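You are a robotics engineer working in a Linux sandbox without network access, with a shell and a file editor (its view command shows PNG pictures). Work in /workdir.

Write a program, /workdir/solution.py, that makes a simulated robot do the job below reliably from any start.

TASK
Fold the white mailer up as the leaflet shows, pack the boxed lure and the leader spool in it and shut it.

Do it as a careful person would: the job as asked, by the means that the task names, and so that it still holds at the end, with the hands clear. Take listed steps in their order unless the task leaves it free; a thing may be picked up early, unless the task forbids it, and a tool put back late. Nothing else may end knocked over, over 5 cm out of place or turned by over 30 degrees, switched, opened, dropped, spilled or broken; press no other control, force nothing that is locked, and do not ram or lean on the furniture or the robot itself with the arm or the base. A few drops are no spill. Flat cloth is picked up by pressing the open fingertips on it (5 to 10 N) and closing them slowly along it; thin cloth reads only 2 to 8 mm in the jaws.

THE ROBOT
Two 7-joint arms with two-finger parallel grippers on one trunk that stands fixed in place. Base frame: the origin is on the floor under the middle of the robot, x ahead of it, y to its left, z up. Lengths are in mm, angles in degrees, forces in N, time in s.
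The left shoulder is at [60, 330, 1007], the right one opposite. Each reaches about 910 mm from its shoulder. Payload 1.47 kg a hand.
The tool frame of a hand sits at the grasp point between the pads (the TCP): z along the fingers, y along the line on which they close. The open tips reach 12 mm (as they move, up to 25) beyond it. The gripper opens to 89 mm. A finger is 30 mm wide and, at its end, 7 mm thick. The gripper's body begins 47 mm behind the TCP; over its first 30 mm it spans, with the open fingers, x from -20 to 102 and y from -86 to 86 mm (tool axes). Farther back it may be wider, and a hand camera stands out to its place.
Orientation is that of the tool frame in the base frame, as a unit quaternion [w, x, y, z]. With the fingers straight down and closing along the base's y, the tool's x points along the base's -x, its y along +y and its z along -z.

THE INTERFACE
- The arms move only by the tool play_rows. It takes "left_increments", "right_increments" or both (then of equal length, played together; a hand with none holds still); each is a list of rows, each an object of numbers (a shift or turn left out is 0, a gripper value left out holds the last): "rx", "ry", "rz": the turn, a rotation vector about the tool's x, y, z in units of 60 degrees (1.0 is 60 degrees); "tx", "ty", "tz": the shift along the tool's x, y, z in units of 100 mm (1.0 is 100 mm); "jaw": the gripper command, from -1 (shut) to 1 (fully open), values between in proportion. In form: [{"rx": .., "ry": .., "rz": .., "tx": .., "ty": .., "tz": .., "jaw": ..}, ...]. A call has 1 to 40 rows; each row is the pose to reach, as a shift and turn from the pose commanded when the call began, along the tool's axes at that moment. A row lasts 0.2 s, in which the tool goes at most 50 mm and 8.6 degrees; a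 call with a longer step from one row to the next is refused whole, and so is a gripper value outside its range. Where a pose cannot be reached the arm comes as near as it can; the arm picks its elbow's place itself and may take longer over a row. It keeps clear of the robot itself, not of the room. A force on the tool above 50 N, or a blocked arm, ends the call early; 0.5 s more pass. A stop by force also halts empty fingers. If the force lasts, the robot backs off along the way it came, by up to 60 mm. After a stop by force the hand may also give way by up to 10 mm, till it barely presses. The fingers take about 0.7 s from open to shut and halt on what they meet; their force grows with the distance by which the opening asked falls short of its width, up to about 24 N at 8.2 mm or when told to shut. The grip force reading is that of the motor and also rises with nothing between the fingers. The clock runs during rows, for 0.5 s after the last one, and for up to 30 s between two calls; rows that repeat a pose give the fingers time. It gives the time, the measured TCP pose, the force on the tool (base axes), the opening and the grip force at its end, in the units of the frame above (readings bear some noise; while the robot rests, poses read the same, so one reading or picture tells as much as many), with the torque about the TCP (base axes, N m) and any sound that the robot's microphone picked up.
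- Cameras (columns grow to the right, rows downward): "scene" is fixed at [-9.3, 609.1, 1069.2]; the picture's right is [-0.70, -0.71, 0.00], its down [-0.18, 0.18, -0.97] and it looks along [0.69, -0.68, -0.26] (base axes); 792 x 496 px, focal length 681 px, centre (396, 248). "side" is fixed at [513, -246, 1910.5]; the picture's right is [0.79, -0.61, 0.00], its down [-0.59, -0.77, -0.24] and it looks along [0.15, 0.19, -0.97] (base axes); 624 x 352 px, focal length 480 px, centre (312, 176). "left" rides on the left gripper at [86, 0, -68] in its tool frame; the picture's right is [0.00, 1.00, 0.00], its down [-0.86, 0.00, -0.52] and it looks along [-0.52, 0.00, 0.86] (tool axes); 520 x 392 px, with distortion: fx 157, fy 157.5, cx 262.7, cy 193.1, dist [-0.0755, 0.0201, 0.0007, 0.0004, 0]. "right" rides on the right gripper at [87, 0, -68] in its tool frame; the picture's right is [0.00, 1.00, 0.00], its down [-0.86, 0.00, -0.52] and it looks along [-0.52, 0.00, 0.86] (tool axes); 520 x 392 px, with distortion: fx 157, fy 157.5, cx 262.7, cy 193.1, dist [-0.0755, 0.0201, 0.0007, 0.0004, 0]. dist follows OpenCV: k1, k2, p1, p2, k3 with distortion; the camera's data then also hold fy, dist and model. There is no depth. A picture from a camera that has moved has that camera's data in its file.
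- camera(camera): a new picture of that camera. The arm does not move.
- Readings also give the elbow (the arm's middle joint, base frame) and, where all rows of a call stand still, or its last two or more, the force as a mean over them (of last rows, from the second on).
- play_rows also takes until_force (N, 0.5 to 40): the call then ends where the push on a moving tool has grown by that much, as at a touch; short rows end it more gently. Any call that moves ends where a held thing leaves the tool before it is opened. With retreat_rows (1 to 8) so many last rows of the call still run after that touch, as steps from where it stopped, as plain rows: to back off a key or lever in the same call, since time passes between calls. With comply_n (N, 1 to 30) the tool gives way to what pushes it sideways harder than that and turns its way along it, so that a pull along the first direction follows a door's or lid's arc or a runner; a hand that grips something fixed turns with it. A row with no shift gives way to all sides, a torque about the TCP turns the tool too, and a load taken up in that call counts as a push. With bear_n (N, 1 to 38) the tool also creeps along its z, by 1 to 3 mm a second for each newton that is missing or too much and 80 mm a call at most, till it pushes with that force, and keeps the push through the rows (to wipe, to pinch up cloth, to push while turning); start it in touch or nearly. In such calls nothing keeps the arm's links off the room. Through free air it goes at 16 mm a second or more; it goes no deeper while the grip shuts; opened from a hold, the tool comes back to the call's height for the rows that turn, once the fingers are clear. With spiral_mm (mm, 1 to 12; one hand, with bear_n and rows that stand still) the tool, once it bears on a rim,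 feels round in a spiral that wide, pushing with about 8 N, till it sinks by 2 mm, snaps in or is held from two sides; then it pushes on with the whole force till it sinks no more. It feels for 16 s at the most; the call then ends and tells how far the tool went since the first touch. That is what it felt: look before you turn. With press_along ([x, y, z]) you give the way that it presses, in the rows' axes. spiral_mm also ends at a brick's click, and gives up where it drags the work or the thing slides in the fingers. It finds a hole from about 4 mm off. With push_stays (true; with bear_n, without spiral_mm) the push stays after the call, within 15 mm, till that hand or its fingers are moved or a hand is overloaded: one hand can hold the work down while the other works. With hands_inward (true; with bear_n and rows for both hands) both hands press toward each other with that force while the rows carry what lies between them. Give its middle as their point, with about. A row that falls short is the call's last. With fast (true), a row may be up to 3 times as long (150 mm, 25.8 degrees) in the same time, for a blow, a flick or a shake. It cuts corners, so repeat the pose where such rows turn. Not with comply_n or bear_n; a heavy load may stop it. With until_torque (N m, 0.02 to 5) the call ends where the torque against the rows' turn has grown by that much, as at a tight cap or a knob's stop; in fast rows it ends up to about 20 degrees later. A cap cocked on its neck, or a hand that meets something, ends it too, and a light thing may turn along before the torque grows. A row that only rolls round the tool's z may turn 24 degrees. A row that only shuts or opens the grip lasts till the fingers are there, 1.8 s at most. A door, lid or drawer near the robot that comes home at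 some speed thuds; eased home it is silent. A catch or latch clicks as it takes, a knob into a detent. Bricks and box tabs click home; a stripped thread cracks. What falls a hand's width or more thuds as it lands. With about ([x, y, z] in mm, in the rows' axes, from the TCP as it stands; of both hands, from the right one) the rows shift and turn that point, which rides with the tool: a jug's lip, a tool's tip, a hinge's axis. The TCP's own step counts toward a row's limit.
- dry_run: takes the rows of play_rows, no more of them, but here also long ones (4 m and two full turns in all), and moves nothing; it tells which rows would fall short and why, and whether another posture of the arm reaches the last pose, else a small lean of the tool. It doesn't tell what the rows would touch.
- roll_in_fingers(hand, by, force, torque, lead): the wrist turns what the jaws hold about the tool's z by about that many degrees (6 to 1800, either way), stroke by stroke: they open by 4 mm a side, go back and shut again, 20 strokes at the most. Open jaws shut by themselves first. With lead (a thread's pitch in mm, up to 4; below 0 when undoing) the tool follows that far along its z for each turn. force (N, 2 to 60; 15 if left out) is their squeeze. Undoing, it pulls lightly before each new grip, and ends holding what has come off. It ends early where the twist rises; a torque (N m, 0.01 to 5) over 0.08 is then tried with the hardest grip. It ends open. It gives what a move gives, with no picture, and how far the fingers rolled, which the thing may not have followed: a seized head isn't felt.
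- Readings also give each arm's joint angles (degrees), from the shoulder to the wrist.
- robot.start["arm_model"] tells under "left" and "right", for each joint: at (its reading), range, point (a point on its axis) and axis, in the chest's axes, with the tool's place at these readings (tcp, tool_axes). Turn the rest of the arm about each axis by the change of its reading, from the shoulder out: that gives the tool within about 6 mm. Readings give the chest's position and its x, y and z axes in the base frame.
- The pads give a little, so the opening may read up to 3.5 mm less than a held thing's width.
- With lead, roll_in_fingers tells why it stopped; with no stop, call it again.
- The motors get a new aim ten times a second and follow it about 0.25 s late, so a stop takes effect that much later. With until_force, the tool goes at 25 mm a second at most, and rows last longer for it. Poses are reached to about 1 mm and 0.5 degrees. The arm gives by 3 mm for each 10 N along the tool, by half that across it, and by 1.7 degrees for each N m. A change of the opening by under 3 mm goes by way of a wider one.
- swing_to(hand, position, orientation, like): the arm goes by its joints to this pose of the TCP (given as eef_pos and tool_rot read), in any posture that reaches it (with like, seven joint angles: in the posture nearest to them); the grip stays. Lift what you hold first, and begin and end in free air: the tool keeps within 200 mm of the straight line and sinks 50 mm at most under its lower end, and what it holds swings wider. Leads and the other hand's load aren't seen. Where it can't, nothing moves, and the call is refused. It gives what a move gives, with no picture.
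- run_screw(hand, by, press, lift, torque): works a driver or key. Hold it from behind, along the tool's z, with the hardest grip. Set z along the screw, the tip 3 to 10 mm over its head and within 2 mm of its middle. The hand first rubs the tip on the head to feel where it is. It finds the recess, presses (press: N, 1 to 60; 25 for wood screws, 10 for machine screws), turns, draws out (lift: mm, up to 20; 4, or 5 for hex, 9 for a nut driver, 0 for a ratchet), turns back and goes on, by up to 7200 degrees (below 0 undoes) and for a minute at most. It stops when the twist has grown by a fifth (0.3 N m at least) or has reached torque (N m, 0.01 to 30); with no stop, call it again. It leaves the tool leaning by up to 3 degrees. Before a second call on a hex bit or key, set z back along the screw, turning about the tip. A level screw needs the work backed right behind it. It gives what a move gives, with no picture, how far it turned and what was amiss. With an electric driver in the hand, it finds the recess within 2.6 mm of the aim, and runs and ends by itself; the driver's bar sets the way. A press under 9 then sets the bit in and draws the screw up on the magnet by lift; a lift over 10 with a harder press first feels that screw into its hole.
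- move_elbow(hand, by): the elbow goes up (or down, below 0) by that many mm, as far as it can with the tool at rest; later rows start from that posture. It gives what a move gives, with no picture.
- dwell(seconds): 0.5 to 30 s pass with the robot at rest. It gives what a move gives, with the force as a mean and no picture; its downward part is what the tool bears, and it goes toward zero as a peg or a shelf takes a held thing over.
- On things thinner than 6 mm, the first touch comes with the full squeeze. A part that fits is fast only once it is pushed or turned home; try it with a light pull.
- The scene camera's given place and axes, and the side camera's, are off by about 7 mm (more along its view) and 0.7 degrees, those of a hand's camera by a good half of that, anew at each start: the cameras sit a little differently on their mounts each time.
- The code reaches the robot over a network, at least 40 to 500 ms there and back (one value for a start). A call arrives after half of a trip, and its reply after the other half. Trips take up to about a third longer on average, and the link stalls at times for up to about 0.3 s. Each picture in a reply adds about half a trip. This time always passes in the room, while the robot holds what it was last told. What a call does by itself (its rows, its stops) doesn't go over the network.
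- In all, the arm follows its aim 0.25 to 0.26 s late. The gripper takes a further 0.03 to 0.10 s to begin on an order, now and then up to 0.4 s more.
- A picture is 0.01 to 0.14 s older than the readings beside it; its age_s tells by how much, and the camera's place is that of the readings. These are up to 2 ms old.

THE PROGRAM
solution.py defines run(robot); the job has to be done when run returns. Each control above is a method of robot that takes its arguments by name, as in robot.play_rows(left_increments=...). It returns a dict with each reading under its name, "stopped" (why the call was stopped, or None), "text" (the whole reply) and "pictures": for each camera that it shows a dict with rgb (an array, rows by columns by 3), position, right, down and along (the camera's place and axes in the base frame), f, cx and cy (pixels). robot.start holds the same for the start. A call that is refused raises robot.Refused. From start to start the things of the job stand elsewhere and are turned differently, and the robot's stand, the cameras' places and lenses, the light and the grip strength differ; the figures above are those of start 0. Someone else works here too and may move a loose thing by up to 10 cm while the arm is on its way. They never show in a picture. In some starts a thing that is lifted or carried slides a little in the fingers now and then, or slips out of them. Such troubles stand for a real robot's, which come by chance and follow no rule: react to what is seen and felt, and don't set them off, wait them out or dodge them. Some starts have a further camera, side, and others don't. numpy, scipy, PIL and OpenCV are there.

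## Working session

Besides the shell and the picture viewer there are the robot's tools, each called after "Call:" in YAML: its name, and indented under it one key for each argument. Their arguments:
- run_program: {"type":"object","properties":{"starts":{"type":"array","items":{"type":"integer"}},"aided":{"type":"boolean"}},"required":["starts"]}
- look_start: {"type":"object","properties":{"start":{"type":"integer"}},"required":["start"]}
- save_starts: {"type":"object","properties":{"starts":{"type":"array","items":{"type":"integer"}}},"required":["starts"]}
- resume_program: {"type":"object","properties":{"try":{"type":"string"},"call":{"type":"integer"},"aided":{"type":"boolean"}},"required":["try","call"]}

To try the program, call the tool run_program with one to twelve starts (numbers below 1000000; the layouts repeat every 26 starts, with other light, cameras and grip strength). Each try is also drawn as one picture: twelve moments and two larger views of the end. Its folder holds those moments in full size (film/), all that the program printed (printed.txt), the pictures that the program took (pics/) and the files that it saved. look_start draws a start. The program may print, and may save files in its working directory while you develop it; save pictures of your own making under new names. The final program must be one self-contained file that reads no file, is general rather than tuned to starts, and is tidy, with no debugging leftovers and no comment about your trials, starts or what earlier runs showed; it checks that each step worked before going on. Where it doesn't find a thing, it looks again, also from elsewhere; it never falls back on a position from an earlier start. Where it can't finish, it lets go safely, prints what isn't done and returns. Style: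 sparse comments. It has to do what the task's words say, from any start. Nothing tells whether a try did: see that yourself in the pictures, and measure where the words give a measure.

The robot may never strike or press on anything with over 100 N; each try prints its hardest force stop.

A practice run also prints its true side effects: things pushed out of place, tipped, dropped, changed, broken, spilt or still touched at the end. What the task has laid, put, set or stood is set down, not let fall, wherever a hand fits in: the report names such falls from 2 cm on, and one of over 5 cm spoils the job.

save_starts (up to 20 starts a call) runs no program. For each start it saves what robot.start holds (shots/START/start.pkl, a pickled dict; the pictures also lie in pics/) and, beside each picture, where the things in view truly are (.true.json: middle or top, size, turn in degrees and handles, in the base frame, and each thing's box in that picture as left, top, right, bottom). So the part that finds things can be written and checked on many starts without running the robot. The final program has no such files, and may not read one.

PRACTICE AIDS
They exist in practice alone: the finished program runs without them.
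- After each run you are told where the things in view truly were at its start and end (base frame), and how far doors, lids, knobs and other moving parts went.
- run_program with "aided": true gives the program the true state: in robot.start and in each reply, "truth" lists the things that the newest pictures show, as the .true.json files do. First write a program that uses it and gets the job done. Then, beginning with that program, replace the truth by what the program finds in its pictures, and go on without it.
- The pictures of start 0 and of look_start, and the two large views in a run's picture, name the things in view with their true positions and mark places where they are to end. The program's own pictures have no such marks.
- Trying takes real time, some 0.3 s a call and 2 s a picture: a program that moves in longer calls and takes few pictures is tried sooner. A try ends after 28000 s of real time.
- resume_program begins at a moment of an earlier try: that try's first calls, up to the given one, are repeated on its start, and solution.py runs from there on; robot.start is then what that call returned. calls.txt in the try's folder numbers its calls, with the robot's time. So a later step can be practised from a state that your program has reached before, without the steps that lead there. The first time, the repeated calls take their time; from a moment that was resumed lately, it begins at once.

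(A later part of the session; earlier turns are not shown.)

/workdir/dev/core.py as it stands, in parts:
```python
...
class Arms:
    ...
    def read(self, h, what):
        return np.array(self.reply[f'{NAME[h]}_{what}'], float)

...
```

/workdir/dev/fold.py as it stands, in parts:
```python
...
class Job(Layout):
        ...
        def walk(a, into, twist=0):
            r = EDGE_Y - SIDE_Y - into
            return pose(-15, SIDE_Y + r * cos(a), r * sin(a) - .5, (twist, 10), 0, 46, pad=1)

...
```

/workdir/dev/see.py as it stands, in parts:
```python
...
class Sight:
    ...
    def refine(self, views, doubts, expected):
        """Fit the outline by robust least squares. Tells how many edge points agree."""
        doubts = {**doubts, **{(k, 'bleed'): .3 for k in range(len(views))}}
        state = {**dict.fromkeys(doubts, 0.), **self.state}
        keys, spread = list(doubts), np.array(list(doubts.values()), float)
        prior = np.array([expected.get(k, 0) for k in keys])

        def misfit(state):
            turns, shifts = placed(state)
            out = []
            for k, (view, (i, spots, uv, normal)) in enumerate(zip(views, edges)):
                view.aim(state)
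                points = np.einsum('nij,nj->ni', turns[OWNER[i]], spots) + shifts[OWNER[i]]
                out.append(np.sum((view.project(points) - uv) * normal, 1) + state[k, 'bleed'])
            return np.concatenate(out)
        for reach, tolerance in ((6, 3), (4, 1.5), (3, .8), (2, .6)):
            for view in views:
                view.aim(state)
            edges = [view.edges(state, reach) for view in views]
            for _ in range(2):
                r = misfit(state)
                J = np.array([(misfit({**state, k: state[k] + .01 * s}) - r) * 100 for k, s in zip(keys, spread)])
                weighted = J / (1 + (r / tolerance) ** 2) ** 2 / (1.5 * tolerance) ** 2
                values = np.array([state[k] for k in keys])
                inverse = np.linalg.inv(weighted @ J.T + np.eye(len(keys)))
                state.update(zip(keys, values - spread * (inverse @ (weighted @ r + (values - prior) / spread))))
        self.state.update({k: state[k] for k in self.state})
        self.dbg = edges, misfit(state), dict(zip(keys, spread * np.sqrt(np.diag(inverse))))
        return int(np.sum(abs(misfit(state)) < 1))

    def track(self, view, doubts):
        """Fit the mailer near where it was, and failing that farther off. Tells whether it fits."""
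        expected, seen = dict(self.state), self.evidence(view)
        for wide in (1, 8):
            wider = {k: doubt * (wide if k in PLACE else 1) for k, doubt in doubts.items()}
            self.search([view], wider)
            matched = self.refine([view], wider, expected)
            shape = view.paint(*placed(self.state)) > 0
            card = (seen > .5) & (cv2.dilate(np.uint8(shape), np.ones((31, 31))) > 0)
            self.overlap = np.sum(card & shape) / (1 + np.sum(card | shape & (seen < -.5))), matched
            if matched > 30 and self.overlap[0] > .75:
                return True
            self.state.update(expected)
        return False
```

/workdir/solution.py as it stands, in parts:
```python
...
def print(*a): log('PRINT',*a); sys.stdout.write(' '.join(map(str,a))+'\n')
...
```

```bash
cd /workdir/dev; cat dbg.py hooks.py; cat ../lg; cat ../runs/059_start234/log.txt | tail -70 | cut -c1-220
```

```text
# ======== development only
import pickle, sys, time
np.set_printoptions(precision=1, suppress=True, linewidth=200)
OVERRIDE=False
_log=open('log.txt','w',buffering=1)
def log(*a): _log.write(' '.join(str(x) for x in a)+'\n')
def print(*a): log('PRINT',*a); sys.stdout.write(' '.join(map(str,a))+'\n')
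TN={'front wall':'front','back wall':'back','lid':'lid','tuck flap':'tuck'}
SH={'front':'F','back':'B','lid':'L','tuck':'T'}
for _s in ('left','right'):
    for _k,_v,_a in (('front ear','front ear','fe'),('back ear','back ear','be'),('outer wall','outer','o'),('wall top','top','t'),('inner wall','inner','i'),('lid wing','wing','w')):
        TN[_s+' '+_k]=_s+' '+_v; SH[_s+' '+_v]=_s[0]+_a
PARTS={('right inner', 'centre'): [-0.15, -191.21, 1.4], ('right inner', 'pivot'): [-0.32, -161.16, 1.4], ('right top', 'centre'): [-0.12, -158.02, 1.4], ('right top', 'pivot'): [-0.05, -154.37, 1.4], ('right outer', 'centre'): [-0.04, -124.09, 1.4], ('right outer', 'pivot'): [-0.03, -93.28, 1.4], ('right back ear', 'centre'): [88.1, -116.06, 1.4], ('right back ear', 'pivot'): [90.23, -89.94, 1.4], ('right front ear', 'centre'): [-88.26, -116.13, 1.4], ('right front ear', 'pivot'): [-90.54, -89.92, 1.4], ('right wing', 'centre'): [178.08, -104.89, 1.4], ('right wing', 'pivot'): [175.76, -82.1, 1.4], ('back', 'centre'): [89.55, 0.0, 1.4], ('back', 'pivot'): [58.99, 0.0, 1.4], ('front', 'centre'): [-89.31, 0.0, 1.4], ('front', 'pivot'): [-59.04, 0.0, 1.4], ('lid', 'centre'): [177.17, 0.0, 1.4], ('lid', 'pivot'): [119.79, 0.0, 1.4], ('tuck', 'centre'): [261.46, 0.0, 1.4], ('tuck', 'pivot'): [234.25, 0.0, 1.4], ('left wing', 'centre'): [178.08, 104.89, 1.4], ('left wing', 'pivot'): [175.76, 82.1, 1.4], ('left back ear', 'centre'): [88.1, 116.06, 1.4], ('left back ear', 'pivot'): [90.23, 89.94, 1.4], ('left front ear', 'centre'): [-88.26, 116.13, 1.4], ('left front ear', 'pivot'): [-90.54, 89.92, 1.4], ('left top', 'centre'): [-0.12, 158.02, 1.4], ('left top', 'pivot'): [-0.05, 154.37, 1.4], ('left inner', 'centre'): [-0.15, 191.21, 1.4], ('left inner', 'pivot'): [-0.32, 161.16, 1.4], ('left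 outer', 'centre'): [-0.04, 124.09, 1.4], ('left outer', 'pivot'): [-0.03, 93.28, 1.4]}
class Spy:
    def __init__(s,r):
        s.r=r; s.start=r.start; s.Refused=r.Refused; s.n=0; s.T={}; s.ang={}; s.shown={}; s.seen=[]; s.take(r.start); s.M=None
    def take(s,rep):
        t=rep.get('truth')
        if t:
            if isinstance(t,dict): t=t.get('things',t)
            s.seen=[x['name'] for x in t]
            for x in t:
                s.T[x['name']]=x
                k=x['name'][13:]
                if k in TN: s.ang[TN[k]]=x['now']
        return rep
    def __getattr__(s,k):
        def f(**kw):
            s.n+=1; r=s.take(getattr(s.r,k)(**kw))
            if r.get('stopped'): log(f'  [{s.n}] STOP',r['stopped'][:110])
            if r.get('heard'): log(f'  [{s.n}] heard',r['heard'])
            return r
        return f
    def truth(s):
        if 'white mailer' not in s.T: return None
        m=s.T['white mailer']; A=[np.zeros(2)];B=[m['centre'][:2]]; F=folded(s.ang)
        for n in s.seen:
            k=TN.get(n[13:])
            if k:
                for w in('centre','pivot'): A.append((F[k][0]@PARTS[k,w]+F[k][1])[:2]); B.append(s.T[n][w][:2])
        A,B=np.array(A),np.array(B,float); h0=m['yaw']+90
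        a,b=A-A.mean(0),B-B.mean(0); I=(a**2).sum()/.33**2*np.radians(1)**2
        h=np.degrees(np.arctan2((a[:,0]*b[:,1]-a[:,1]*b[:,0]).sum(),(a*b).sum())); h=h0+np.clip(wrap(h-h0)*I/(I+1/.29**2),-.5,.5)
        return np.r_[B.mean(0)-turn_z(h)[:2,:2]@A.mean(0),wrap(h)]
JOB=None
def _where():
    f=sys._getframe(2); o=[]
    while f and len(o)<2:
        if f.f_code.co_name not in('move','go','play','_play','run','<lambda>','<listcomp>','work','_look','_w'): o.append(f.f_code.co_name+(f':{f.f_lineno-f.f_code.co_firstlineno}' if not o else ''))
        f=f.f_back
    return '<'.join(o)
def changes():
    s=JOB.arms.robot; o=[]
    for k,v in s.ang.items():
        if abs(v-s.shown.get(k,0))>1.5: o.append(f'{SH[k]}={v:.0f}'); s.shown[k]=v
    m=s.T.get('white mailer')
    if m:
        M=np.array([*m['centre'],wrap(m['yaw']+90),m['tilt']])
        if s.M is None or np.abs(M-s.M).max()>1.1: o.append('M'+str([int(round(x)) for x in M])); s.M=M
    return o
_play0=Arms.play
def _play(self,plan,**kw):
    why=_play0(self,plan,**kw); w=_where(); c=changes()
    if why and not self.reply['stopped']: log('  SHORT',why[:120])
    if c or not w.startswith(('reach','aside','views_from','rise')):
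        log(f'[{self.robot.n}] {w}',*[f"{NAME[h][0]}{self.force(h)}w{self.width(h):.0f}" for h in NAME if h in plan or JOB.holds[h]],*c)
    return why
Arms.play=_play
_view0=Bench.view
def _view(self,h):
    s=self.arms.robot; r={**self.arms.reply,**s.camera(camera=NAME[h])}; pic=dict(r['pictures'][NAME[h]])
    if pic.get('rgb') is not None: pic['rgb']=cv2.imencode('.png',np.ascontiguousarray(pic['rgb']))[1]
    s.last=dict(cam=NAME[h],pic=pic,T=s.T,seen=s.seen,ang=s.ang,state=dict(self.state),where=_where(),bare=None if self.sight.bare is None else np.packbits(self.sight.bare>0),reply={k:v for k,v in r.items() if k not in('pictures','truth','text')})
    pickle.dump(s.last,open(f'view_{s.n:03d}.pkl','wb'))
    return View(h,r,self.state)
Bench.view=_view
def _err(state):
    t=JOB.arms.robot.truth()
    return None if t is None else np.array([state['x']-t[0],state['y']-t[1],wrap(state['heading']-t[2])])
_track0=Sight.track
def _track(self,view,doubts):
    s=JOB.arms.robot; s.last['doubts']=doubts; pickle.dump(s.last,open(f'view_{s.n:03d}.pkl','wb'))
    t=time.time(); ok=_track0(self,view,doubts); e=_err(self.state)
    log(f'[{s.n}] LOOK {view.name[0]}',ok,f'{self.overlap[0]:.2f} {self.overlap[1]} {time.time()-t:.1f}s','err',e,np.array([self.state[k] for k in PLACE]),
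        *[f"{SH[k]}={self.state[k]:.0f}"+(f"/{s.ang[k]:.0f}" if k in s.ang else '') for k in doubts if k in PANELS and (doubts[k]>10 or abs(self.state[k]-s.ang.get(k,self.state[k]))>4)],*changes())
    if OVERRIDE and e is not None:
        if not ok or np.any(abs(e)>[2.5,2.5,1.3]): log('   OVERRIDE place'); self.state.update(zip(PLACE,s.truth())); ok=True
        for k in doubts:
            if k in s.ang and abs(self.state[k]-s.ang[k])>12: log('   OVERRIDE',k); self.state[k]=s.ang[k]
    return ok
Sight.track=_track
_item0=Sight.find_item
def _item(self,view,item,packed=False):
    f=_item0(self,view,item,packed); t=JOB.arms.robot.T.get(item.name)
    log('   item',item.name,view.name[0],packed,f and f'{f.origin[:2]} {f.heading:.0f}','true',t and (t['centre'],t['yaw']))
    return f
Sight.find_item=_item
def _after(cls,name,say):
    f0=getattr(cls,name)
    def _w(self,*a,**k):
        r=f0(self,*a,**k); log(f'[{JOB.arms.robot.n}] {name.upper()}',say(self,r,*a)); return r
    setattr(cls,name,_w)
_after(Layout,'find_blank',lambda s,r,*a:f"{np.array([s.state[k] for k in PLACE])} err {_err(s.state)}")
_after(Layout,'calibrate',lambda s,r:f"err {_err(s.state)} {np.array([v for k,v in s.state.items() if isinstance(k,tuple)])}")
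_after(Layout,'feel_table',lambda s,r,h:f"{s.state['z']:.2f}")
_after(Layout,'survey',lambda s,r:f"edge {s.sight.edge}")
_after(Layout,'berth',lambda s,r,h,item,z:f"{item.name} {r}")
_init0=Job.__init__
def _init(self,robot):
    global JOB; JOB=self; _init0(self,Spy(robot))
Job.__init__=_init

class _Abort(Exception): pass
_go0=Bench.go; _roll0=Job.roll_side; _shut0=Job.shut; _arm=[None]
def _kind(s): return int(abs(s.arms.robot.start['left_eef_pos'][0])*10)%3
def _go(self,h,way,**k):
    if _arm[0] and len(way)==5 and way[-1][6]==4:
        _go0(self,h,way[:2],**k); mode,_arm[0]=_arm[0],None; log('TEST abort roll',mode)
        if mode=='fail': raise Failed('test')
        free=shifted(way[-1],y=-3,w=30); _go0(self,h,[free,free,shifted(free,z=70)],speed=12); self.rise(h); raise _Abort()
    _go0(self,h,way,**k)
Bench.go=_go
def _roll(self,h,attempt):
    _arm[0]=None if attempt else {(0,RIGHT):'free',(2,LEFT):'fail'}.get((_kind(self),h))
    try: return _roll0(self,h,attempt)
    except _Abort: return False
Job.roll_side=_roll
def _shut(self,h,attempt):
    global TUCKED
    TUCKED=92 if attempt==0 and _kind(self)==1 else 119
    if TUCKED<119: log('TEST weak tuck')
    return _shut0(self,h,attempt)
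Job.shut=_shut
#!/bin/bash
cd /workdir; n=$(ls runs | tail -1 | cut -c1-3); for d in runs/${n}_*${2}; do echo "== $d"; cut -c1-${W:-200} $d/log.txt | tail -${1:-60}; grep -A8 Traceback $d/printed.txt | tail -4; done
[302] _go:5<rise l[ 0.1  1.1 -0.9]w75
[305] _go:5<reach r[-0.4 -0.2  0.4]w86
[306] LOOK r True 0.95 79 0.7s err [-13.1   1.1  -0.4] [547.3   4.7   1.7] L=51/40 T=60/58 B=80/91 rw=106/102 lw=116/102
[307] _go:5<reach l[-0.3 -0.4  0.4]w70
[308] _go:5<on_side l[0.  0.7 0.7]w70
[309] _go:5<on_side l[-0.9  1.2  6.2]w71
[310] press:6<on_side l[-2.8  1.8 12.8]w72 M[562, 2, 741, 2, 0]
[311] press:6<on_side l[-1.8  1.7 14.2]w71
[312] press:6<on_side l[-2.1  1.2 16.6]w71
[313] LOOK r True 0.96 41 0.8s err [-14.4   1.   -0. ] [547.6   3.3   1.8] B=79/91 L=51/40 rw=106/102 lw=116/102
[314] _go:5<reach l[-1.7  1.2 16.4]w71 r[ 0.6 -0.9 -0.7]w60
[315] _go:5<shut l[-1.6  1.3 16.3]w71 r[ 0.  -0.1  0.3]w60
[316] _go:5<shut l[ 3.7  3.1 12.6]w71 r[-12.5  -6.2  15.5]w74 L=55 T=65 M[570, 4, 742, 3, 0]
  [317] STOP stopped in row 7 (left hand): the held thing left the tool; the commanded pose is now the measured one
[317] _go:5<shut l[0.1 0.5 1.4]w71 r[0.  1.4 1.3]w53 L=77 T=21 M[595, 6, 741, 3, 0]
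[318] _go:5<shut l[ 4.5  3.5 12.3]w72 r[-3.1 -1.2  1.9]w52 L=86 T=34 M[605, 5, 741, 6, 0]
[319] _go:5<shut l[ 4.4  3.2 12.3]w72 r[-0.1  0.2  1.1]w62 L=91
[320] _go:5<shut l[ 3.4  3.  12.6]w72 r[ 0.5 -0.4  0.9]w89 L=88
[321] _go:5<shut l[ 3.5  3.2 13.2]w72 r[-0.7 -0.2  1.5]w89 L=90 T=44
[322] press:6<shut l[ 3.7  3.3 12.7]w72 r[-0.5 -0.5  3. ]w90
[323] press:6<shut l[ 3.3  3.3 12.9]w72 r[-0.7 -0.3  3.5]w90
[324] _go:5<rise l[ 0.2  0.7 -0.6]w75
[325] _go:5<rise r[-0.2 -0.1 -0.4]w89 L=56 T=46 M[607, 4, 741, 5, 0]
[326] _go:5<reach r[ 0.4 -0.2  0.2]w89 B=85
[327] LOOK r True 0.91 42 1.5s err [-21.6  -9.6  17.1] [585.5  -6.   22.5] L=41/56 T=89/46 rw=107/102 lw=116/101
[328] _go:5<reach r[ 0.1 -0.2  0.4]w89
[329] _go:5<reach l[-0.5  0.2  0.1]w70
[330] _go:5<on_side l[-0.8  0.1 -1.4]w70
[331] _go:5<on_side l[0.5 0.3 5.4]w71
[332] press:6<on_side l[2.6 0.8 9. ]w72
[333] press:6<on_side l[ 4.   1.6 11.1]w73
[334] press:6<on_side l[2.7 1.1 7.9]w73 ri=99 M[597, 1, 741, 8, 0]
[335] LOOK r True 0.94 50 1.5s err [-1.1  0.8  0.1] [595.9   1.5   8.5] L=42/55 rw=107/102 T=89/46 lw=116/101
[336] _go:5<reach l[1.5 1.8 4.4]w73 r[0.  0.4 0.7]w60
[337] _go:5<shut l[2.  0.5 4.4]w73 r[-0.4  0.   0.2]w60
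[338] _go:5<shut l[0.9 0.8 4. ]w73 r[-1.5 -0.1  1.9]w60 L=68 T=48 M[600, 1, 741, 10, 0]
[339] _go:5<shut l[0.7 0.6 3.6]w73 r[-0.5 -0.1  1.1]w51 L=87 M[603, 1, 741, 12, 0]
[340] _go:5<shut l[0.8 1.8 3.1]w72 r[-1.8 -0.8  1.5]w62 L=90 T=43
[341] _go:5<shut l[0.6 1.  3.8]w72 r[0.6 0.3 1. ]w89 L=81
[342] _go:5<shut l[0.5 1.4 3.2]w72 r[4.1 0.6 7.4]w89 L=87 T=40 M[603, -1, 741, 12, 0]
[343] press:6<shut l[0.4 1.3 3.1]w72 r[2.7 0.4 8.9]w89
[344] press:6<shut l[0.5 1.4 3.1]w72 r[ 2.9 -0.1  9.3]w89
[345] _go:5<rise l[ 0.6 -0.1 -0.7]w75 T=37
[346] _go:5<rise r[-0.1  0.   0.3]w89 L=56 M[598, -2, 741, 12, 0]
[347] _go:5<reach r[-0.6 -0.5 -0.3]w89 B=91
[348] LOOK r True 0.97 62 0.7s err [-1.3  1.  -0.1] [596.8  -1.3  11.6] L=58/56 T=37/37 rw=107/102 lw=116/101
[349] _go:5<reach l[ 0.4 -0.3  0.1]w70
[350] _go:5<on_side l[-0.3 -0.1  0.1]w70
[351] _go:5<on_side l[-0.3  0.4  5. ]w70
[352] press:6<on_side l[-1.   1.6 12.7]w71
[353] press:6<on_side l[-1.2  2.4 14.9]w72
[354] press:6<on_side l[-1.9  1.8 18.3]w72
[355] LOOK r True 0.97 52 0.8s err [-1.8  0.5  0.4] [596.5  -2.   12.1] rw=107/102 lw=116/101
[356] _go:5<reach l[-2.2  0.8 17.7]w72 r[-0.1  0.   0.7]w60
[357] _go:5<shut l[-1.2  1.8 17.4]w72 r[ 0.6 -0.4 -0.4]w60
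[358] _go:5<shut l[-1.8  2.  17.8]w72 r[ 0.6 -0.1  0.4]w60 L=68 T=47
[359] _go:5<shut l[-2.   2.5 18. ]w72 r[0.3 0.4 0.8]w52 L=82
[360] _go:5<shut l[-1.3  1.9 17.6]w72 r[-1.5 -1.3  3.8]w62 L=87 T=44
[361] _go:5<shut l[-1.7  2.3 17.9]w72 r[ 0.5 -0.5  0.9]w89 L=74
[362] _go:5<shut l[-1.7  2.2 17.6]w72 r[ 4.8 -0.1  7. ]w89 L=87 T=41
[363] press:6<shut l[-1.8  2.  17.4]w72 r[3.1 0.  9.5]w89 T=39
[364] press:6<shut l[-1.4  1.8 17.6]w72 r[2.9 0.3 9.6]w89
[365] _go:5<rise l[-0.5  0.6 -0.4]w75
[366] _go:5<rise r[-0.6  0.3 -0.7]w89 L=56 T=37 M[596, -4, 741, 11, 0]
[367] _go:5<reach r[-0.2 -0.2  0.6]w89
[368] LOOK r True 0.96 76 0.7s err [-0.7  0.5 -0.2] [595.2  -3.1  11.2] L=56/56 T=41/37 rw=107/102 lw=116/101
[369] _go:5<back_off l[-0.1  0.4  0.5]w88
[370] _go:5<back_off l[-0.6 -0.5 -0.2]w88
[371] _go:5<back_off l[-0.7  0.  -0.1]w88
PRINT Stopped: the lid will not stay folded. Not done: shut the lid.
```

```bash
cd /workdir/dev; python - <<'E'
s=open('see.py').read()
s=s.replace("""        self.dbg = edges, misfit(state), dict(zip(keys, spread * np.sqrt(np.diag(inverse))))
""","""        self.dbg = edges, misfit(state), dict(zip(keys, spread * np.sqrt(np.diag(inverse))))  # DBG
""")
s=s.replace("""            self.overlap = np.sum(card & shape) / (1 + np.sum(card | shape & (seen < -.5))), matched
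            if matched > 30 and self.overlap[0] > .75:
""","""            overlap = np.sum(card & shape) / (1 + np.sum(card | shape & (seen < -.5)))
            self.overlap = overlap, matched  # DBG
            if matched > 30 and overlap > .75:
""")
open('see.py','w').write(s)
open('mk','w').write("""#!/bin/bash
cd /workdir/dev
if [ $# = 0 ]; then cat core.py model.py see.py bench.py ready.py fold.py | grep -v '# DBG' > ../solution.py
else cat core.py model.py see.py bench.py ready.py fold.py "$@" > ../solution.py; fi
""")
E
./mk; wc -l ../solution.py; python -m pyflakes ../solution.py 2>&1 | head; grep -n "dbg\|DBG" ../solution.py; python - <<'E'
import ast,re
src=open('/workdir/solution.py').read()
t=ast.parse(src)
names=[n.name for n in ast.walk(t) if isinstance(n,(ast.FunctionDef,ast.ClassDef))]
for n in t.body:
    if isinstance(n,ast.Assign):
        for x in ast.walk(n.targets[0]):
            if isinstance(x,ast.Name): names.append(x.id)
for n in set(names):
    if len(re.findall(r'\b'+n+r'\b',src))<2: print('unused',n)
E
```

```text
1289 ../solution.py
python3.13: No module named pyflakes
unused run
```

Call:
run_program:
  starts: [260,261,262,263,264,265,266,267,268,269,270,271]

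```text
start 260: the program ran to its end; ended at 772 s after 308 calls; force stops 0; side effects: none; picture: runs/060_start260/film.png
truly, at the start (base frame, mm): white mailer middle [568.0, 0.0, 741.0], turned -65.0 degrees; boxed lure middle [649.0, 284.0, 749.0], turned 15.0 degrees; white mailer inside top [572.0, 2.0, 743.0], turned -65.0 degrees; leader spool middle [753.0, -236.0, 748.0], turned 122.0 degrees; white mailer left inner wall middle [488.0, 174.0, 741.0], turned to 0.0 degrees (shut 90.0, open 0.0); white mailer left wall top middle [502.0, 143.0, 741.0], turned to 0.0 degrees (shut 90.0, open 0.0); white mailer left outer wall middle [516.0, 113.0, 741.0], turned to -0.0 degrees (shut 90.0, open 0.0); white mailer left back ear middle [599.0, 142.0, 741.0], turned to 0.0 degrees (shut 90.0, open 0.0); white mailer left front ear middle [439.0, 69.0, 741.0], turned to -0.0 degrees (shut 90.0, open 0.0); white mailer left lid wing middle [686.0, 170.0, 741.0], turned to 0.0 degrees (shut 90.0, open 0.0); white mailer back wall middle [649.0, 38.0, 741.0], turned to -0.0 degrees (shut 90.0, open 0.0); white mailer front wall middle [487.0, -37.0, 741.0], turned to 0.0 degrees (shut 90.0, open 0.0); white mailer lid middle [729.0, 74.0, 741.0], turned to -0.0 degrees (shut 90.0, open 0.0); white mailer tuck flap middle [806.0, 110.0, 741.0], turned to -0.0 degrees (shut 90.0, open 0.0); white mailer right outer wall middle [620.0, -113.0, 741.0], turned to -0.0 degrees (shut 90.0, open 0.0); white mailer right back ear middle [697.0, -68.0, 741.0], turned to 0.0 degrees (shut 90.0, open 0.0)
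truly, at the end (base frame, mm): white mailer middle [543.0, 7.0, 741.0], turned -90.0 degrees; boxed lure middle [574.0, 6.0, 752.0], turned 88.0 degrees; white mailer inside top [547.0, 7.0, 743.0], turned -90.0 degrees; leader spool middle [518.0, 7.0, 751.0], turned 162.0 degrees; white mailer right wall top middle [542.0, -83.0, 803.0], turned to 80.7 degrees (shut 90.0, open 0.0); white mailer left wall top middle [543.0, 97.0, 803.0], turned to 80.0 degrees (shut 90.0, open 0.0); white mailer right outer wall middle [542.0, -86.0, 772.0], turned to 89.6 degrees (shut 90.0, open 0.0); white mailer right lid wing middle [542.0, -70.0, 778.0], turned to 101.7 degrees (shut 90.0, open 0.0); white mailer right inner wall middle [542.0, -79.0, 774.0], turned to 98.5 degrees (shut 90.0, open 0.0); white mailer left outer wall middle [543.0, 101.0, 772.0], turned to 89.6 degrees (shut 90.0, open 0.0); white mailer left inner wall middle [543.0, 94.0, 774.0], turned to 99.2 degrees (shut 90.0, open 0.0); white mailer left lid wing middle [543.0, 84.0, 778.0], turned to 101.8 degrees (shut 90.0, open 0.0); white mailer right front ear middle [509.0, -83.0, 771.0], turned to 89.5 degrees (shut 90.0, open 0.0); white mailer right back ear middle [574.0, -83.0, 770.0], turned to 89.5 degrees (shut 90.0, open 0.0); white mailer left front ear middle [510.0, 97.0, 771.0], turned to 89.5 degrees (shut 90.0, open 0.0); white mailer left back ear middle [575.0, 97.0, 770.0], turned to 89.5 degrees (shut 90.0, open 0.0)
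truly, parts that move: white mailer left inner wall turns from 90 (shut) to 0 (open) degrees: 0 at the start, -0.9 to 109.8 on the way, 99.2 at the end; white mailer left wall top turns from 90 (shut) to 0 (open) degrees: 0 at the start, 0 to 91.3 on the way, 80 at the end; white mailer left outer wall turns from 90 (shut) to 0 (open) degrees: -0 at the start, -0 to 90.4 on the way, 89.6 at the end; white mailer left back ear turns from 90 (shut) to 0 (open) degrees: 0 at the start, -75.4 to 142.7 on the way, 89.5 at the end; white mailer left front ear turns from 90 (shut) to 0 (open) degrees: -0 at the start, -16.8 to 147.7 on the way, 89.5 at the end; white mailer left lid wing turns from 90 (shut) to 0 (open) degrees: 0 at the start, -0.5 to 172 on the way, 101.8 at the end; white mailer back wall turns from 90 (shut) to 0 (open) degrees: -0 at the start, -0 to 161.6 on the way, 91.3 at the end; white mailer front wall turns from 90 (shut) to 0 (open) degrees: 0 at the start, 0 to 142.7 on the way, 89.1 at the end
The mailer is folded, packed and shut.

start 261: the program ran to its end; ended at 837 s after 288 calls; force stops 0; side effects: none; picture: runs/060_start261/film.png
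truly, at the start (base frame, mm): white mailer middle [579.0, -59.0, 741.0], turned -63.0 degrees; boxed lure middle [621.0, 326.0, 749.0], turned -151.0 degrees; white mailer inside top [583.0, -58.0, 743.0], turned -63.0 degrees; leader spool middle [573.0, -346.0, 748.0], turned -125.0 degrees; white mailer left inner wall middle [492.0, 111.0, 741.0], turned to 0.0 degrees (shut 90.0, open 0.0); white mailer left wall top middle [507.0, 81.0, 741.0], turned to 0.0 degrees (shut 90.0, open 0.0); white mailer left outer wall middle [523.0, 51.0, 741.0], turned to -0.0 degrees (shut 90.0, open 0.0); white mailer left front ear middle [448.0, 4.0, 741.0], turned to -0.0 degrees (shut 90.0, open 0.0); white mailer left back ear middle [605.0, 84.0, 741.0], turned to 0.0 degrees (shut 90.0, open 0.0); white mailer front wall middle [500.0, -100.0, 741.0], turned to 0.0 degrees (shut 90.0, open 0.0); white mailer right front ear middle [554.0, -203.0, 741.0], turned to -0.0 degrees (shut 90.0, open 0.0); white mailer left lid wing middle [691.0, 115.0, 741.0], turned to 0.0 degrees (shut 90.0, open 0.0); white mailer back wall middle [659.0, -19.0, 741.0], turned to -0.0 degrees (shut 90.0, open 0.0); white mailer right outer wall middle [636.0, -170.0, 741.0], turned to -0.0 degrees (shut 90.0, open 0.0); white mailer right wall top middle [651.0, -200.0, 741.0], turned to 0.0 degrees (shut 90.0, open 0.0); white mailer lid middle [737.0, 22.0, 741.0], turned to -0.0 degrees (shut 90.0, open 0.0)
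truly, at the end (base frame, mm): white mailer middle [543.0, 8.0, 741.0], turned -91.0 degrees; boxed lure middle [576.0, 9.0, 752.0], turned -91.0 degrees; white mailer inside top [547.0, 8.0, 743.0], turned -91.0 degrees; leader spool middle [520.0, 7.0, 751.0], turned -85.0 degrees; white mailer left wall top middle [544.0, 98.0, 803.0], turned to 81.1 degrees (shut 90.0, open 0.0); white mailer right wall top middle [542.0, -82.0, 803.0], turned to 80.2 degrees (shut 90.0, open 0.0); white mailer left outer wall middle [544.0, 102.0, 772.0], turned to 89.6 degrees (shut 90.0, open 0.0); white mailer right outer wall middle [542.0, -85.0, 772.0], turned to 89.6 degrees (shut 90.0, open 0.0); white mailer left lid wing middle [544.0, 86.0, 778.0], turned to 101.9 degrees (shut 90.0, open 0.0); white mailer left inner wall middle [544.0, 95.0, 774.0], turned to 98.1 degrees (shut 90.0, open 0.0); white mailer right lid wing middle [543.0, -69.0, 778.0], turned to 101.9 degrees (shut 90.0, open 0.0); white mailer right inner wall middle [542.0, -78.0, 774.0], turned to 99.0 degrees (shut 90.0, open 0.0); white mailer left front ear middle [511.0, 99.0, 771.0], turned to 89.5 degrees (shut 90.0, open 0.0); white mailer right front ear middle [509.0, -82.0, 771.0], turned to 89.5 degrees (shut 90.0, open 0.0); white mailer left back ear middle [576.0, 98.0, 770.0], turned to 89.5 degrees (shut 90.0, open 0.0); white mailer right back ear middle [574.0, -82.0, 770.0], turned to 89.5 degrees (shut 90.0, open 0.0)
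truly, parts that move: white mailer left inner wall turns from 90 (shut) to 0 (open) degrees: 0 at the start, -0.1 to 109 on the way, 98.1 at the end; white mailer left wall top turns from 90 (shut) to 0 (open) degrees: 0 at the start, 0 to 95.5 on the way, 81.1 at the end; white mailer left outer wall turns from 90 (shut) to 0 (open) degrees: -0 at the start, -0 to 90.4 on the way, 89.6 at the end; white mailer left front ear turns from 90 (shut) to 0 (open) degrees: -0 at the start, -16 to 149.9 on the way, 89.5 at the end; white mailer left back ear turns from 90 (shut) to 0 (open) degrees: 0 at the start, -75.4 to 145.4 on the way, 89.5 at the end; white mailer front wall turns from 90 (shut) to 0 (open) degrees: 0 at the start, 0 to 142.3 on the way, 89.1 at the end; white mailer right front ear turns from 90 (shut) to 0 (open) degrees: -0 at the start, -16 to 151.7 on the way, 89.5 at the end; white mailer left lid wing turns from 90 (shut) to 0 (open) degrees: 0 at the start, 0 to 172 on the way, 101.9 at the end
The mailer is folded, packed and shut.

start 262: the program ran to its end; ended at 741 s after 282 calls; force stops 0; side effects: none; picture: runs/060_start262/film.png
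truly, at the start (base frame, mm): white mailer middle [683.0, -10.0, 741.0], turned 124.0 degrees; boxed lure middle [642.0, 282.0, 749.0], turned 58.0 degrees; white mailer inside top [680.0, -12.0, 743.0], turned 124.0 degrees; leader spool middle [839.0, -250.0, 748.0], turned -34.0 degrees; white mailer tuck flap middle [466.0, -156.0, 741.0], turned to -0.0 degrees (shut 90.0, open 0.0); white mailer lid middle [536.0, -109.0, 741.0], turned to -0.0 degrees (shut 90.0, open 0.0); white mailer left lid wing middle [593.0, -196.0, 741.0], turned to 0.0 degrees (shut 90.0, open 0.0); white mailer right lid wing middle [477.0, -22.0, 741.0], turned to 0.0 degrees (shut 90.0, open 0.0); white mailer back wall middle [609.0, -60.0, 741.0], turned to -0.0 degrees (shut 90.0, open 0.0); white mailer left back ear middle [674.0, -156.0, 741.0], turned to 0.0 degrees (shut 90.0, open 0.0); white mailer right inner wall middle [577.0, 149.0, 741.0], turned to 0.0 degrees (shut 90.0, open 0.0); white mailer right back ear middle [545.0, 37.0, 741.0], turned to 0.0 degrees (shut 90.0, open 0.0); white mailer right wall top middle [596.0, 121.0, 741.0], turned to 0.0 degrees (shut 90.0, open 0.0); white mailer right outer wall middle [614.0, 93.0, 741.0], turned to -0.0 degrees (shut 90.0, open 0.0); white mailer left outer wall middle [752.0, -113.0, 741.0], turned to -0.0 degrees (shut 90.0, open 0.0); white mailer right front ear middle [692.0, 135.0, 741.0], turned to -0.0 degrees (shut 90.0, open 0.0)
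truly, at the end (base frame, mm): white mailer middle [593.0, 8.0, 741.0], turned -90.0 degrees; boxed lure middle [648.0, 339.0, 749.0], turned 59.0 degrees; white mailer inside top [597.0, 8.0, 743.0], turned -90.0 degrees; leader spool middle [674.0, -289.0, 748.0], turned -34.0 degrees; white mailer left wall top middle [594.0, 141.0, 792.0], turned to 38.3 degrees (shut 90.0, open 0.0); white mailer left inner wall middle [594.0, 112.0, 805.0], turned to 71.8 degrees (shut 90.0, open 0.0); white mailer left front ear middle [552.0, 102.0, 777.0], turned to 80.9 degrees (shut 90.0, open 0.0); white mailer right inner wall middle [592.0, -102.0, 812.0], turned to 36.0 degrees (shut 90.0, open 0.0); white mailer right wall top middle [592.0, -126.0, 789.0], turned to 57.6 degrees (shut 90.0, open 0.0); white mailer right front ear middle [550.0, -87.0, 777.0], turned to 78.2 degrees (shut 90.0, open 0.0); white mailer left lid wing middle [667.0, 112.0, 860.0], turned to 0.3 degrees (shut 90.0, open 0.0); white mailer left outer wall middle [594.0, 121.0, 765.0], turned to 50.0 degrees (shut 90.0, open 0.0); white mailer right lid wing middle [666.0, -97.0, 860.0], turned to 0.2 degrees (shut 90.0, open 0.0); white mailer right outer wall middle [592.0, -106.0, 764.0], turned to 46.9 degrees (shut 90.0, open 0.0); white mailer left back ear middle [631.0, 102.0, 774.0], turned to 80.8 degrees (shut 90.0, open 0.0); white mailer right back ear middle [629.0, -87.0, 774.0], turned to 79.8 degrees (shut 90.0, open 0.0)
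truly, parts that move: white mailer tuck flap turns from 90 (shut) to 0 (open) degrees: -0 at the start, -0 to 0.4 on the way, 0.2 at the end; white mailer lid turns from 90 (shut) to 0 (open) degrees: -0 at the start, -3.5 to 10.6 on the way, 0.2 at the end; white mailer left lid wing turns from 90 (shut) to 0 (open) degrees: 0 at the start, 0 to 7.4 on the way, 0.3 at the end; white mailer right lid wing turns from 90 (shut) to 0 (open) degrees: 0 at the start, 0 to 0.3 on the way, 0.2 at the end; white mailer back wall turns from 90 (shut) to 0 (open) degrees: -0 at the start, -0 to 161.4 on the way, 82.8 at the end; white mailer left back ear turns from 90 (shut) to 0 (open) degrees: 0 at the start, -74.7 to 141.7 on the way, 80.8 at the end; white mailer right inner wall turns from 90 (shut) to 0 (open) degrees: 0 at the start, -0.6 to 63.5 on the way, 36 at the end; white mailer right back ear turns from 90 (shut) to 0 (open) degrees: 0 at the start, -74.7 to 145.3 on the way, 79.8 at the end
Stopped: the left outer will not stay folded. Not done: fold the left side, pack the boxed lure, pack the leader spool, shut the lid.

start 263: the program ran to its end; ended at 897 s after 331 calls; force stops 0; side effects: none; picture: runs/060_start263/film.png
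truly, at the start (base frame, mm): white mailer middle [685.0, 36.0, 741.0], turned 87.0 degrees; boxed lure middle [873.0, 407.0, 749.0], turned -95.0 degrees; white mailer inside top [681.0, 37.0, 743.0], turned 87.0 degrees; leader spool middle [725.0, -274.0, 748.0], turned -3.0 degrees
truly, at the end (base frame, mm): white mailer middle [553.0, 9.0, 741.0], turned -91.0 degrees; boxed lure middle [584.0, 8.0, 752.0], turned -91.0 degrees; white mailer inside top [557.0, 9.0, 743.0], turned -91.0 degrees; leader spool middle [530.0, 9.0, 751.0], turned 36.0 degrees; white mailer left wall top middle [554.0, 100.0, 803.0], turned to 79.8 degrees (shut 90.0, open 0.0); white mailer right wall top middle [551.0, -81.0, 803.0], turned to 80.5 degrees (shut 90.0, open 0.0); white mailer left outer wall middle [554.0, 103.0, 772.0], turned to 89.6 degrees (shut 90.0, open 0.0); white mailer right outer wall middle [551.0, -84.0, 772.0], turned to 89.6 degrees (shut 90.0, open 0.0); white mailer left lid wing middle [554.0, 87.0, 778.0], turned to 101.8 degrees (shut 90.0, open 0.0); white mailer left inner wall middle [554.0, 96.0, 774.0], turned to 99.4 degrees (shut 90.0, open 0.0); white mailer right lid wing middle [552.0, -68.0, 778.0], turned to 101.8 degrees (shut 90.0, open 0.0); white mailer right inner wall middle [552.0, -77.0, 774.0], turned to 98.7 degrees (shut 90.0, open 0.0); white mailer left front ear middle [521.0, 100.0, 771.0], turned to 89.5 degrees (shut 90.0, open 0.0); white mailer right front ear middle [518.0, -80.0, 771.0], turned to 89.5 degrees (shut 90.0, open 0.0); white mailer left back ear middle [586.0, 99.0, 770.0], turned to 89.5 degrees (shut 90.0, open 0.0); white mailer right back ear middle [584.0, -81.0, 770.0], turned to 89.5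 degrees (shut 90.0, open 0.0)
truly, parts that move: white mailer right lid wing turns from 90 (shut) to 0 (open) degrees: 0 at the start, 0 to 172 on the way, 101.8 at the end; white mailer right back ear turns from 90 (shut) to 0 (open) degrees: 0 at the start, -75.2 to 141.8 on the way, 89.5 at the end; white mailer lid turns from 90 (shut) to 0 (open) degrees: -0 at the start, -5.9 to 91.1 on the way, 91 at the end; white mailer right inner wall turns from 90 (shut) to 0 (open) degrees: 0 at the start, -1.2 to 109.6 on the way, 98.7 at the end; white mailer right wall top turns from 90 (shut) to 0 (open) degrees: 0 at the start, -0.8 to 93.2 on the way, 80.5 at the end; white mailer tuck flap turns from 90 (shut) to 0 (open) degrees: -0 at the start, -0.8 to 111.1 on the way, 88.5 at the end; white mailer right outer wall turns from 90 (shut) to 0 (open) degrees: -0 at the start, -0.1 to 90.4 on the way, 89.6 at the end; white mailer back wall turns from 90 (shut) to 0 (open) degrees: -0 at the start, -0 to 161.5 on the way, 91.3 at the end
The mailer is folded, packed and shut.

start 264: the program ran to its end; ended at 777 s after 306 calls; force stops 0; side effects: none; picture: runs/060_start264/film.png
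truly, at the start (base frame, mm): white mailer middle [571.0, 122.0, 741.0], turned -96.0 degrees; boxed lure middle [792.0, 488.0, 749.0], turned -178.0 degrees; white mailer inside top [575.0, 122.0, 743.0], turned -96.0 degrees; leader spool middle [681.0, -189.0, 748.0], turned -34.0 degrees; white mailer left inner wall middle [591.0, 312.0, 741.0], turned to 0.0 degrees (shut 90.0, open 0.0); white mailer left front ear middle [495.0, 247.0, 741.0], turned to -0.0 degrees (shut 90.0, open 0.0); white mailer left wall top middle [587.0, 279.0, 741.0], turned to 0.0 degrees (shut 90.0, open 0.0); white mailer left outer wall middle [584.0, 245.0, 741.0], turned to -0.0 degrees (shut 90.0, open 0.0); white mailer left back ear middle [671.0, 228.0, 741.0], turned to 0.0 degrees (shut 90.0, open 0.0); white mailer front wall middle [482.0, 132.0, 741.0], turned to 0.0 degrees (shut 90.0, open 0.0); white mailer left lid wing middle [759.0, 207.0, 741.0], turned to 0.0 degrees (shut 90.0, open 0.0); white mailer back wall middle [660.0, 113.0, 741.0], turned to -0.0 degrees (shut 90.0, open 0.0)
truly, at the end (base frame, mm): white mailer middle [542.0, 7.0, 741.0], turned -90.0 degrees; boxed lure middle [574.0, 7.0, 752.0], turned -90.0 degrees; white mailer inside top [546.0, 7.0, 743.0], turned -90.0 degrees; leader spool middle [521.0, 8.0, 751.0], turned 6.0 degrees; white mailer right wall top middle [541.0, -83.0, 803.0], turned to 80.5 degrees (shut 90.0, open 0.0); white mailer left wall top middle [542.0, 98.0, 803.0], turned to 79.8 degrees (shut 90.0, open 0.0); white mailer right outer wall middle [541.0, -86.0, 772.0], turned to 89.6 degrees (shut 90.0, open 0.0); white mailer right lid wing middle [542.0, -70.0, 778.0], turned to 101.9 degrees (shut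 90.0, open 0.0); white mailer right inner wall middle [541.0, -79.0, 774.0], turned to 98.8 degrees (shut 90.0, open 0.0); white mailer left outer wall middle [542.0, 101.0, 772.0], turned to 89.6 degrees (shut 90.0, open 0.0); white mailer right front ear middle [508.0, -82.0, 771.0], turned to 89.5 degrees (shut 90.0, open 0.0); white mailer right back ear middle [573.0, -83.0, 770.0], turned to 89.5 degrees (shut 90.0, open 0.0); white mailer left lid wing middle [542.0, 85.0, 778.0], turned to 101.8 degrees (shut 90.0, open 0.0); white mailer left inner wall middle [542.0, 94.0, 774.0], turned to 99.4 degrees (shut 90.0, open 0.0); white mailer left front ear middle [509.0, 98.0, 771.0], turned to 89.5 degrees (shut 90.0, open 0.0); white mailer left back ear middle [575.0, 97.0, 770.0], turned to 89.5 degrees (shut 90.0, open 0.0)
truly, parts that move: white mailer left inner wall turns from 90 (shut) to 0 (open) degrees: 0 at the start, -0.7 to 108.7 on the way, 99.4 at the end; white mailer left front ear turns from 90 (shut) to 0 (open) degrees: -0 at the start, -16.2 to 146 on the way, 89.5 at the end; white mailer left wall top turns from 90 (shut) to 0 (open) degrees: 0 at the start, 0 to 91.9 on the way, 79.8 at the end; white mailer left outer wall turns from 90 (shut) to 0 (open) degrees: -0 at the start, -0 to 90.4 on the way, 89.6 at the end; white mailer left back ear turns from 90 (shut) to 0 (open) degrees: 0 at the start, -74.5 to 145 on the way, 89.5 at the end; white mailer front wall turns from 90 (shut) to 0 (open) degrees: 0 at the start, 0 to 142.5 on the way, 89.1 at the end; white mailer left lid wing turns from 90 (shut) to 0 (open) degrees: 0 at the start, 0 to 172 on the way, 101.8 at the end; white mailer back wall turns from 90 (shut)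 to 0 (open) degrees: -0 at the start, -0 to 161.3 on the way, 91.3 at the end
The mailer is folded, packed and shut.

start 265: the program ran to its end; ended at 869 s after 333 calls; force stops 0; side effects: none; picture: runs/060_start265/film.png
truly, at the start (base frame, mm): white mailer middle [631.0, 31.0, 741.0], turned 39.0 degrees; boxed lure middle [768.0, 257.0, 749.0], turned -170.0 degrees; white mailer inside top [629.0, 34.0, 743.0], turned 39.0 degrees; leader spool middle [730.0, -207.0, 748.0], turned -34.0 degrees
truly, at the end (base frame, mm): white mailer middle [545.0, 5.0, 741.0], turned -91.0 degrees; boxed lure middle [576.0, 4.0, 752.0], turned -92.0 degrees; white mailer inside top [549.0, 5.0, 743.0], turned -91.0 degrees; leader spool middle [522.0, 5.0, 751.0], turned 6.0 degrees; white mailer right wall top middle [543.0, -85.0, 803.0], turned to 80.6 degrees (shut 90.0, open 0.0); white mailer left wall top middle [546.0, 95.0, 803.0], turned to 80.0 degrees (shut 90.0, open 0.0); white mailer right outer wall middle [543.0, -88.0, 772.0], turned to 89.6 degrees (shut 90.0, open 0.0); white mailer right lid wing middle [543.0, -72.0, 778.0], turned to 101.8 degrees (shut 90.0, open 0.0); white mailer right inner wall middle [543.0, -81.0, 774.0], turned to 98.7 degrees (shut 90.0, open 0.0); white mailer left outer wall middle [546.0, 99.0, 772.0], turned to 89.6 degrees (shut 90.0, open 0.0); white mailer left lid wing middle [546.0, 83.0, 778.0], turned to 101.7 degrees (shut 90.0, open 0.0); white mailer left inner wall middle [546.0, 92.0, 774.0], turned to 99.3 degrees (shut 90.0, open 0.0); white mailer right front ear middle [510.0, -84.0, 771.0], turned to 89.5 degrees (shut 90.0, open 0.0); white mailer right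 back ear middle [575.0, -85.0, 770.0], turned to 89.5 degrees (shut 90.0, open 0.0); white mailer left front ear middle [513.0, 96.0, 771.0], turned to 89.5 degrees (shut 90.0, open 0.0); white mailer left back ear middle [578.0, 95.0, 770.0], turned to 89.5 degrees (shut 90.0, open 0.0)
truly, parts that move: white mailer tuck flap turns from 90 (shut) to 0 (open) degrees: -0 at the start, -0.5 to 111.5 on the way, 88.5 at the end; white mailer lid turns from 90 (shut) to 0 (open) degrees: -0 at the start, -5.4 to 91.1 on the way, 91 at the end; white mailer right lid wing turns from 90 (shut) to 0 (open) degrees: 0 at the start, 0 to 172 on the way, 101.8 at the end; white mailer left lid wing turns from 90 (shut) to 0 (open) degrees: 0 at the start, -0.4 to 172 on the way, 101.7 at the end; white mailer back wall turns from 90 (shut) to 0 (open) degrees: -0 at the start, -0 to 161.5 on the way, 91.3 at the end; white mailer right back ear turns from 90 (shut) to 0 (open) degrees: 0 at the start, -75.2 to 146 on the way, 89.5 at the end; white mailer left back ear turns from 90 (shut) to 0 (open) degrees: 0 at the start, -75.2 to 142 on the way, 89.5 at the end; white mailer right outer wall turns from 90 (shut) to 0 (open) degrees: -0 at the start, -0 to 90.4 on the way, 89.6 at the end
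The mailer is folded, packed and shut.

start 266: the program ran to its end; ended at 708 s after 263 calls; force stops 0; side effects: none; picture: runs/060_start266/film.png
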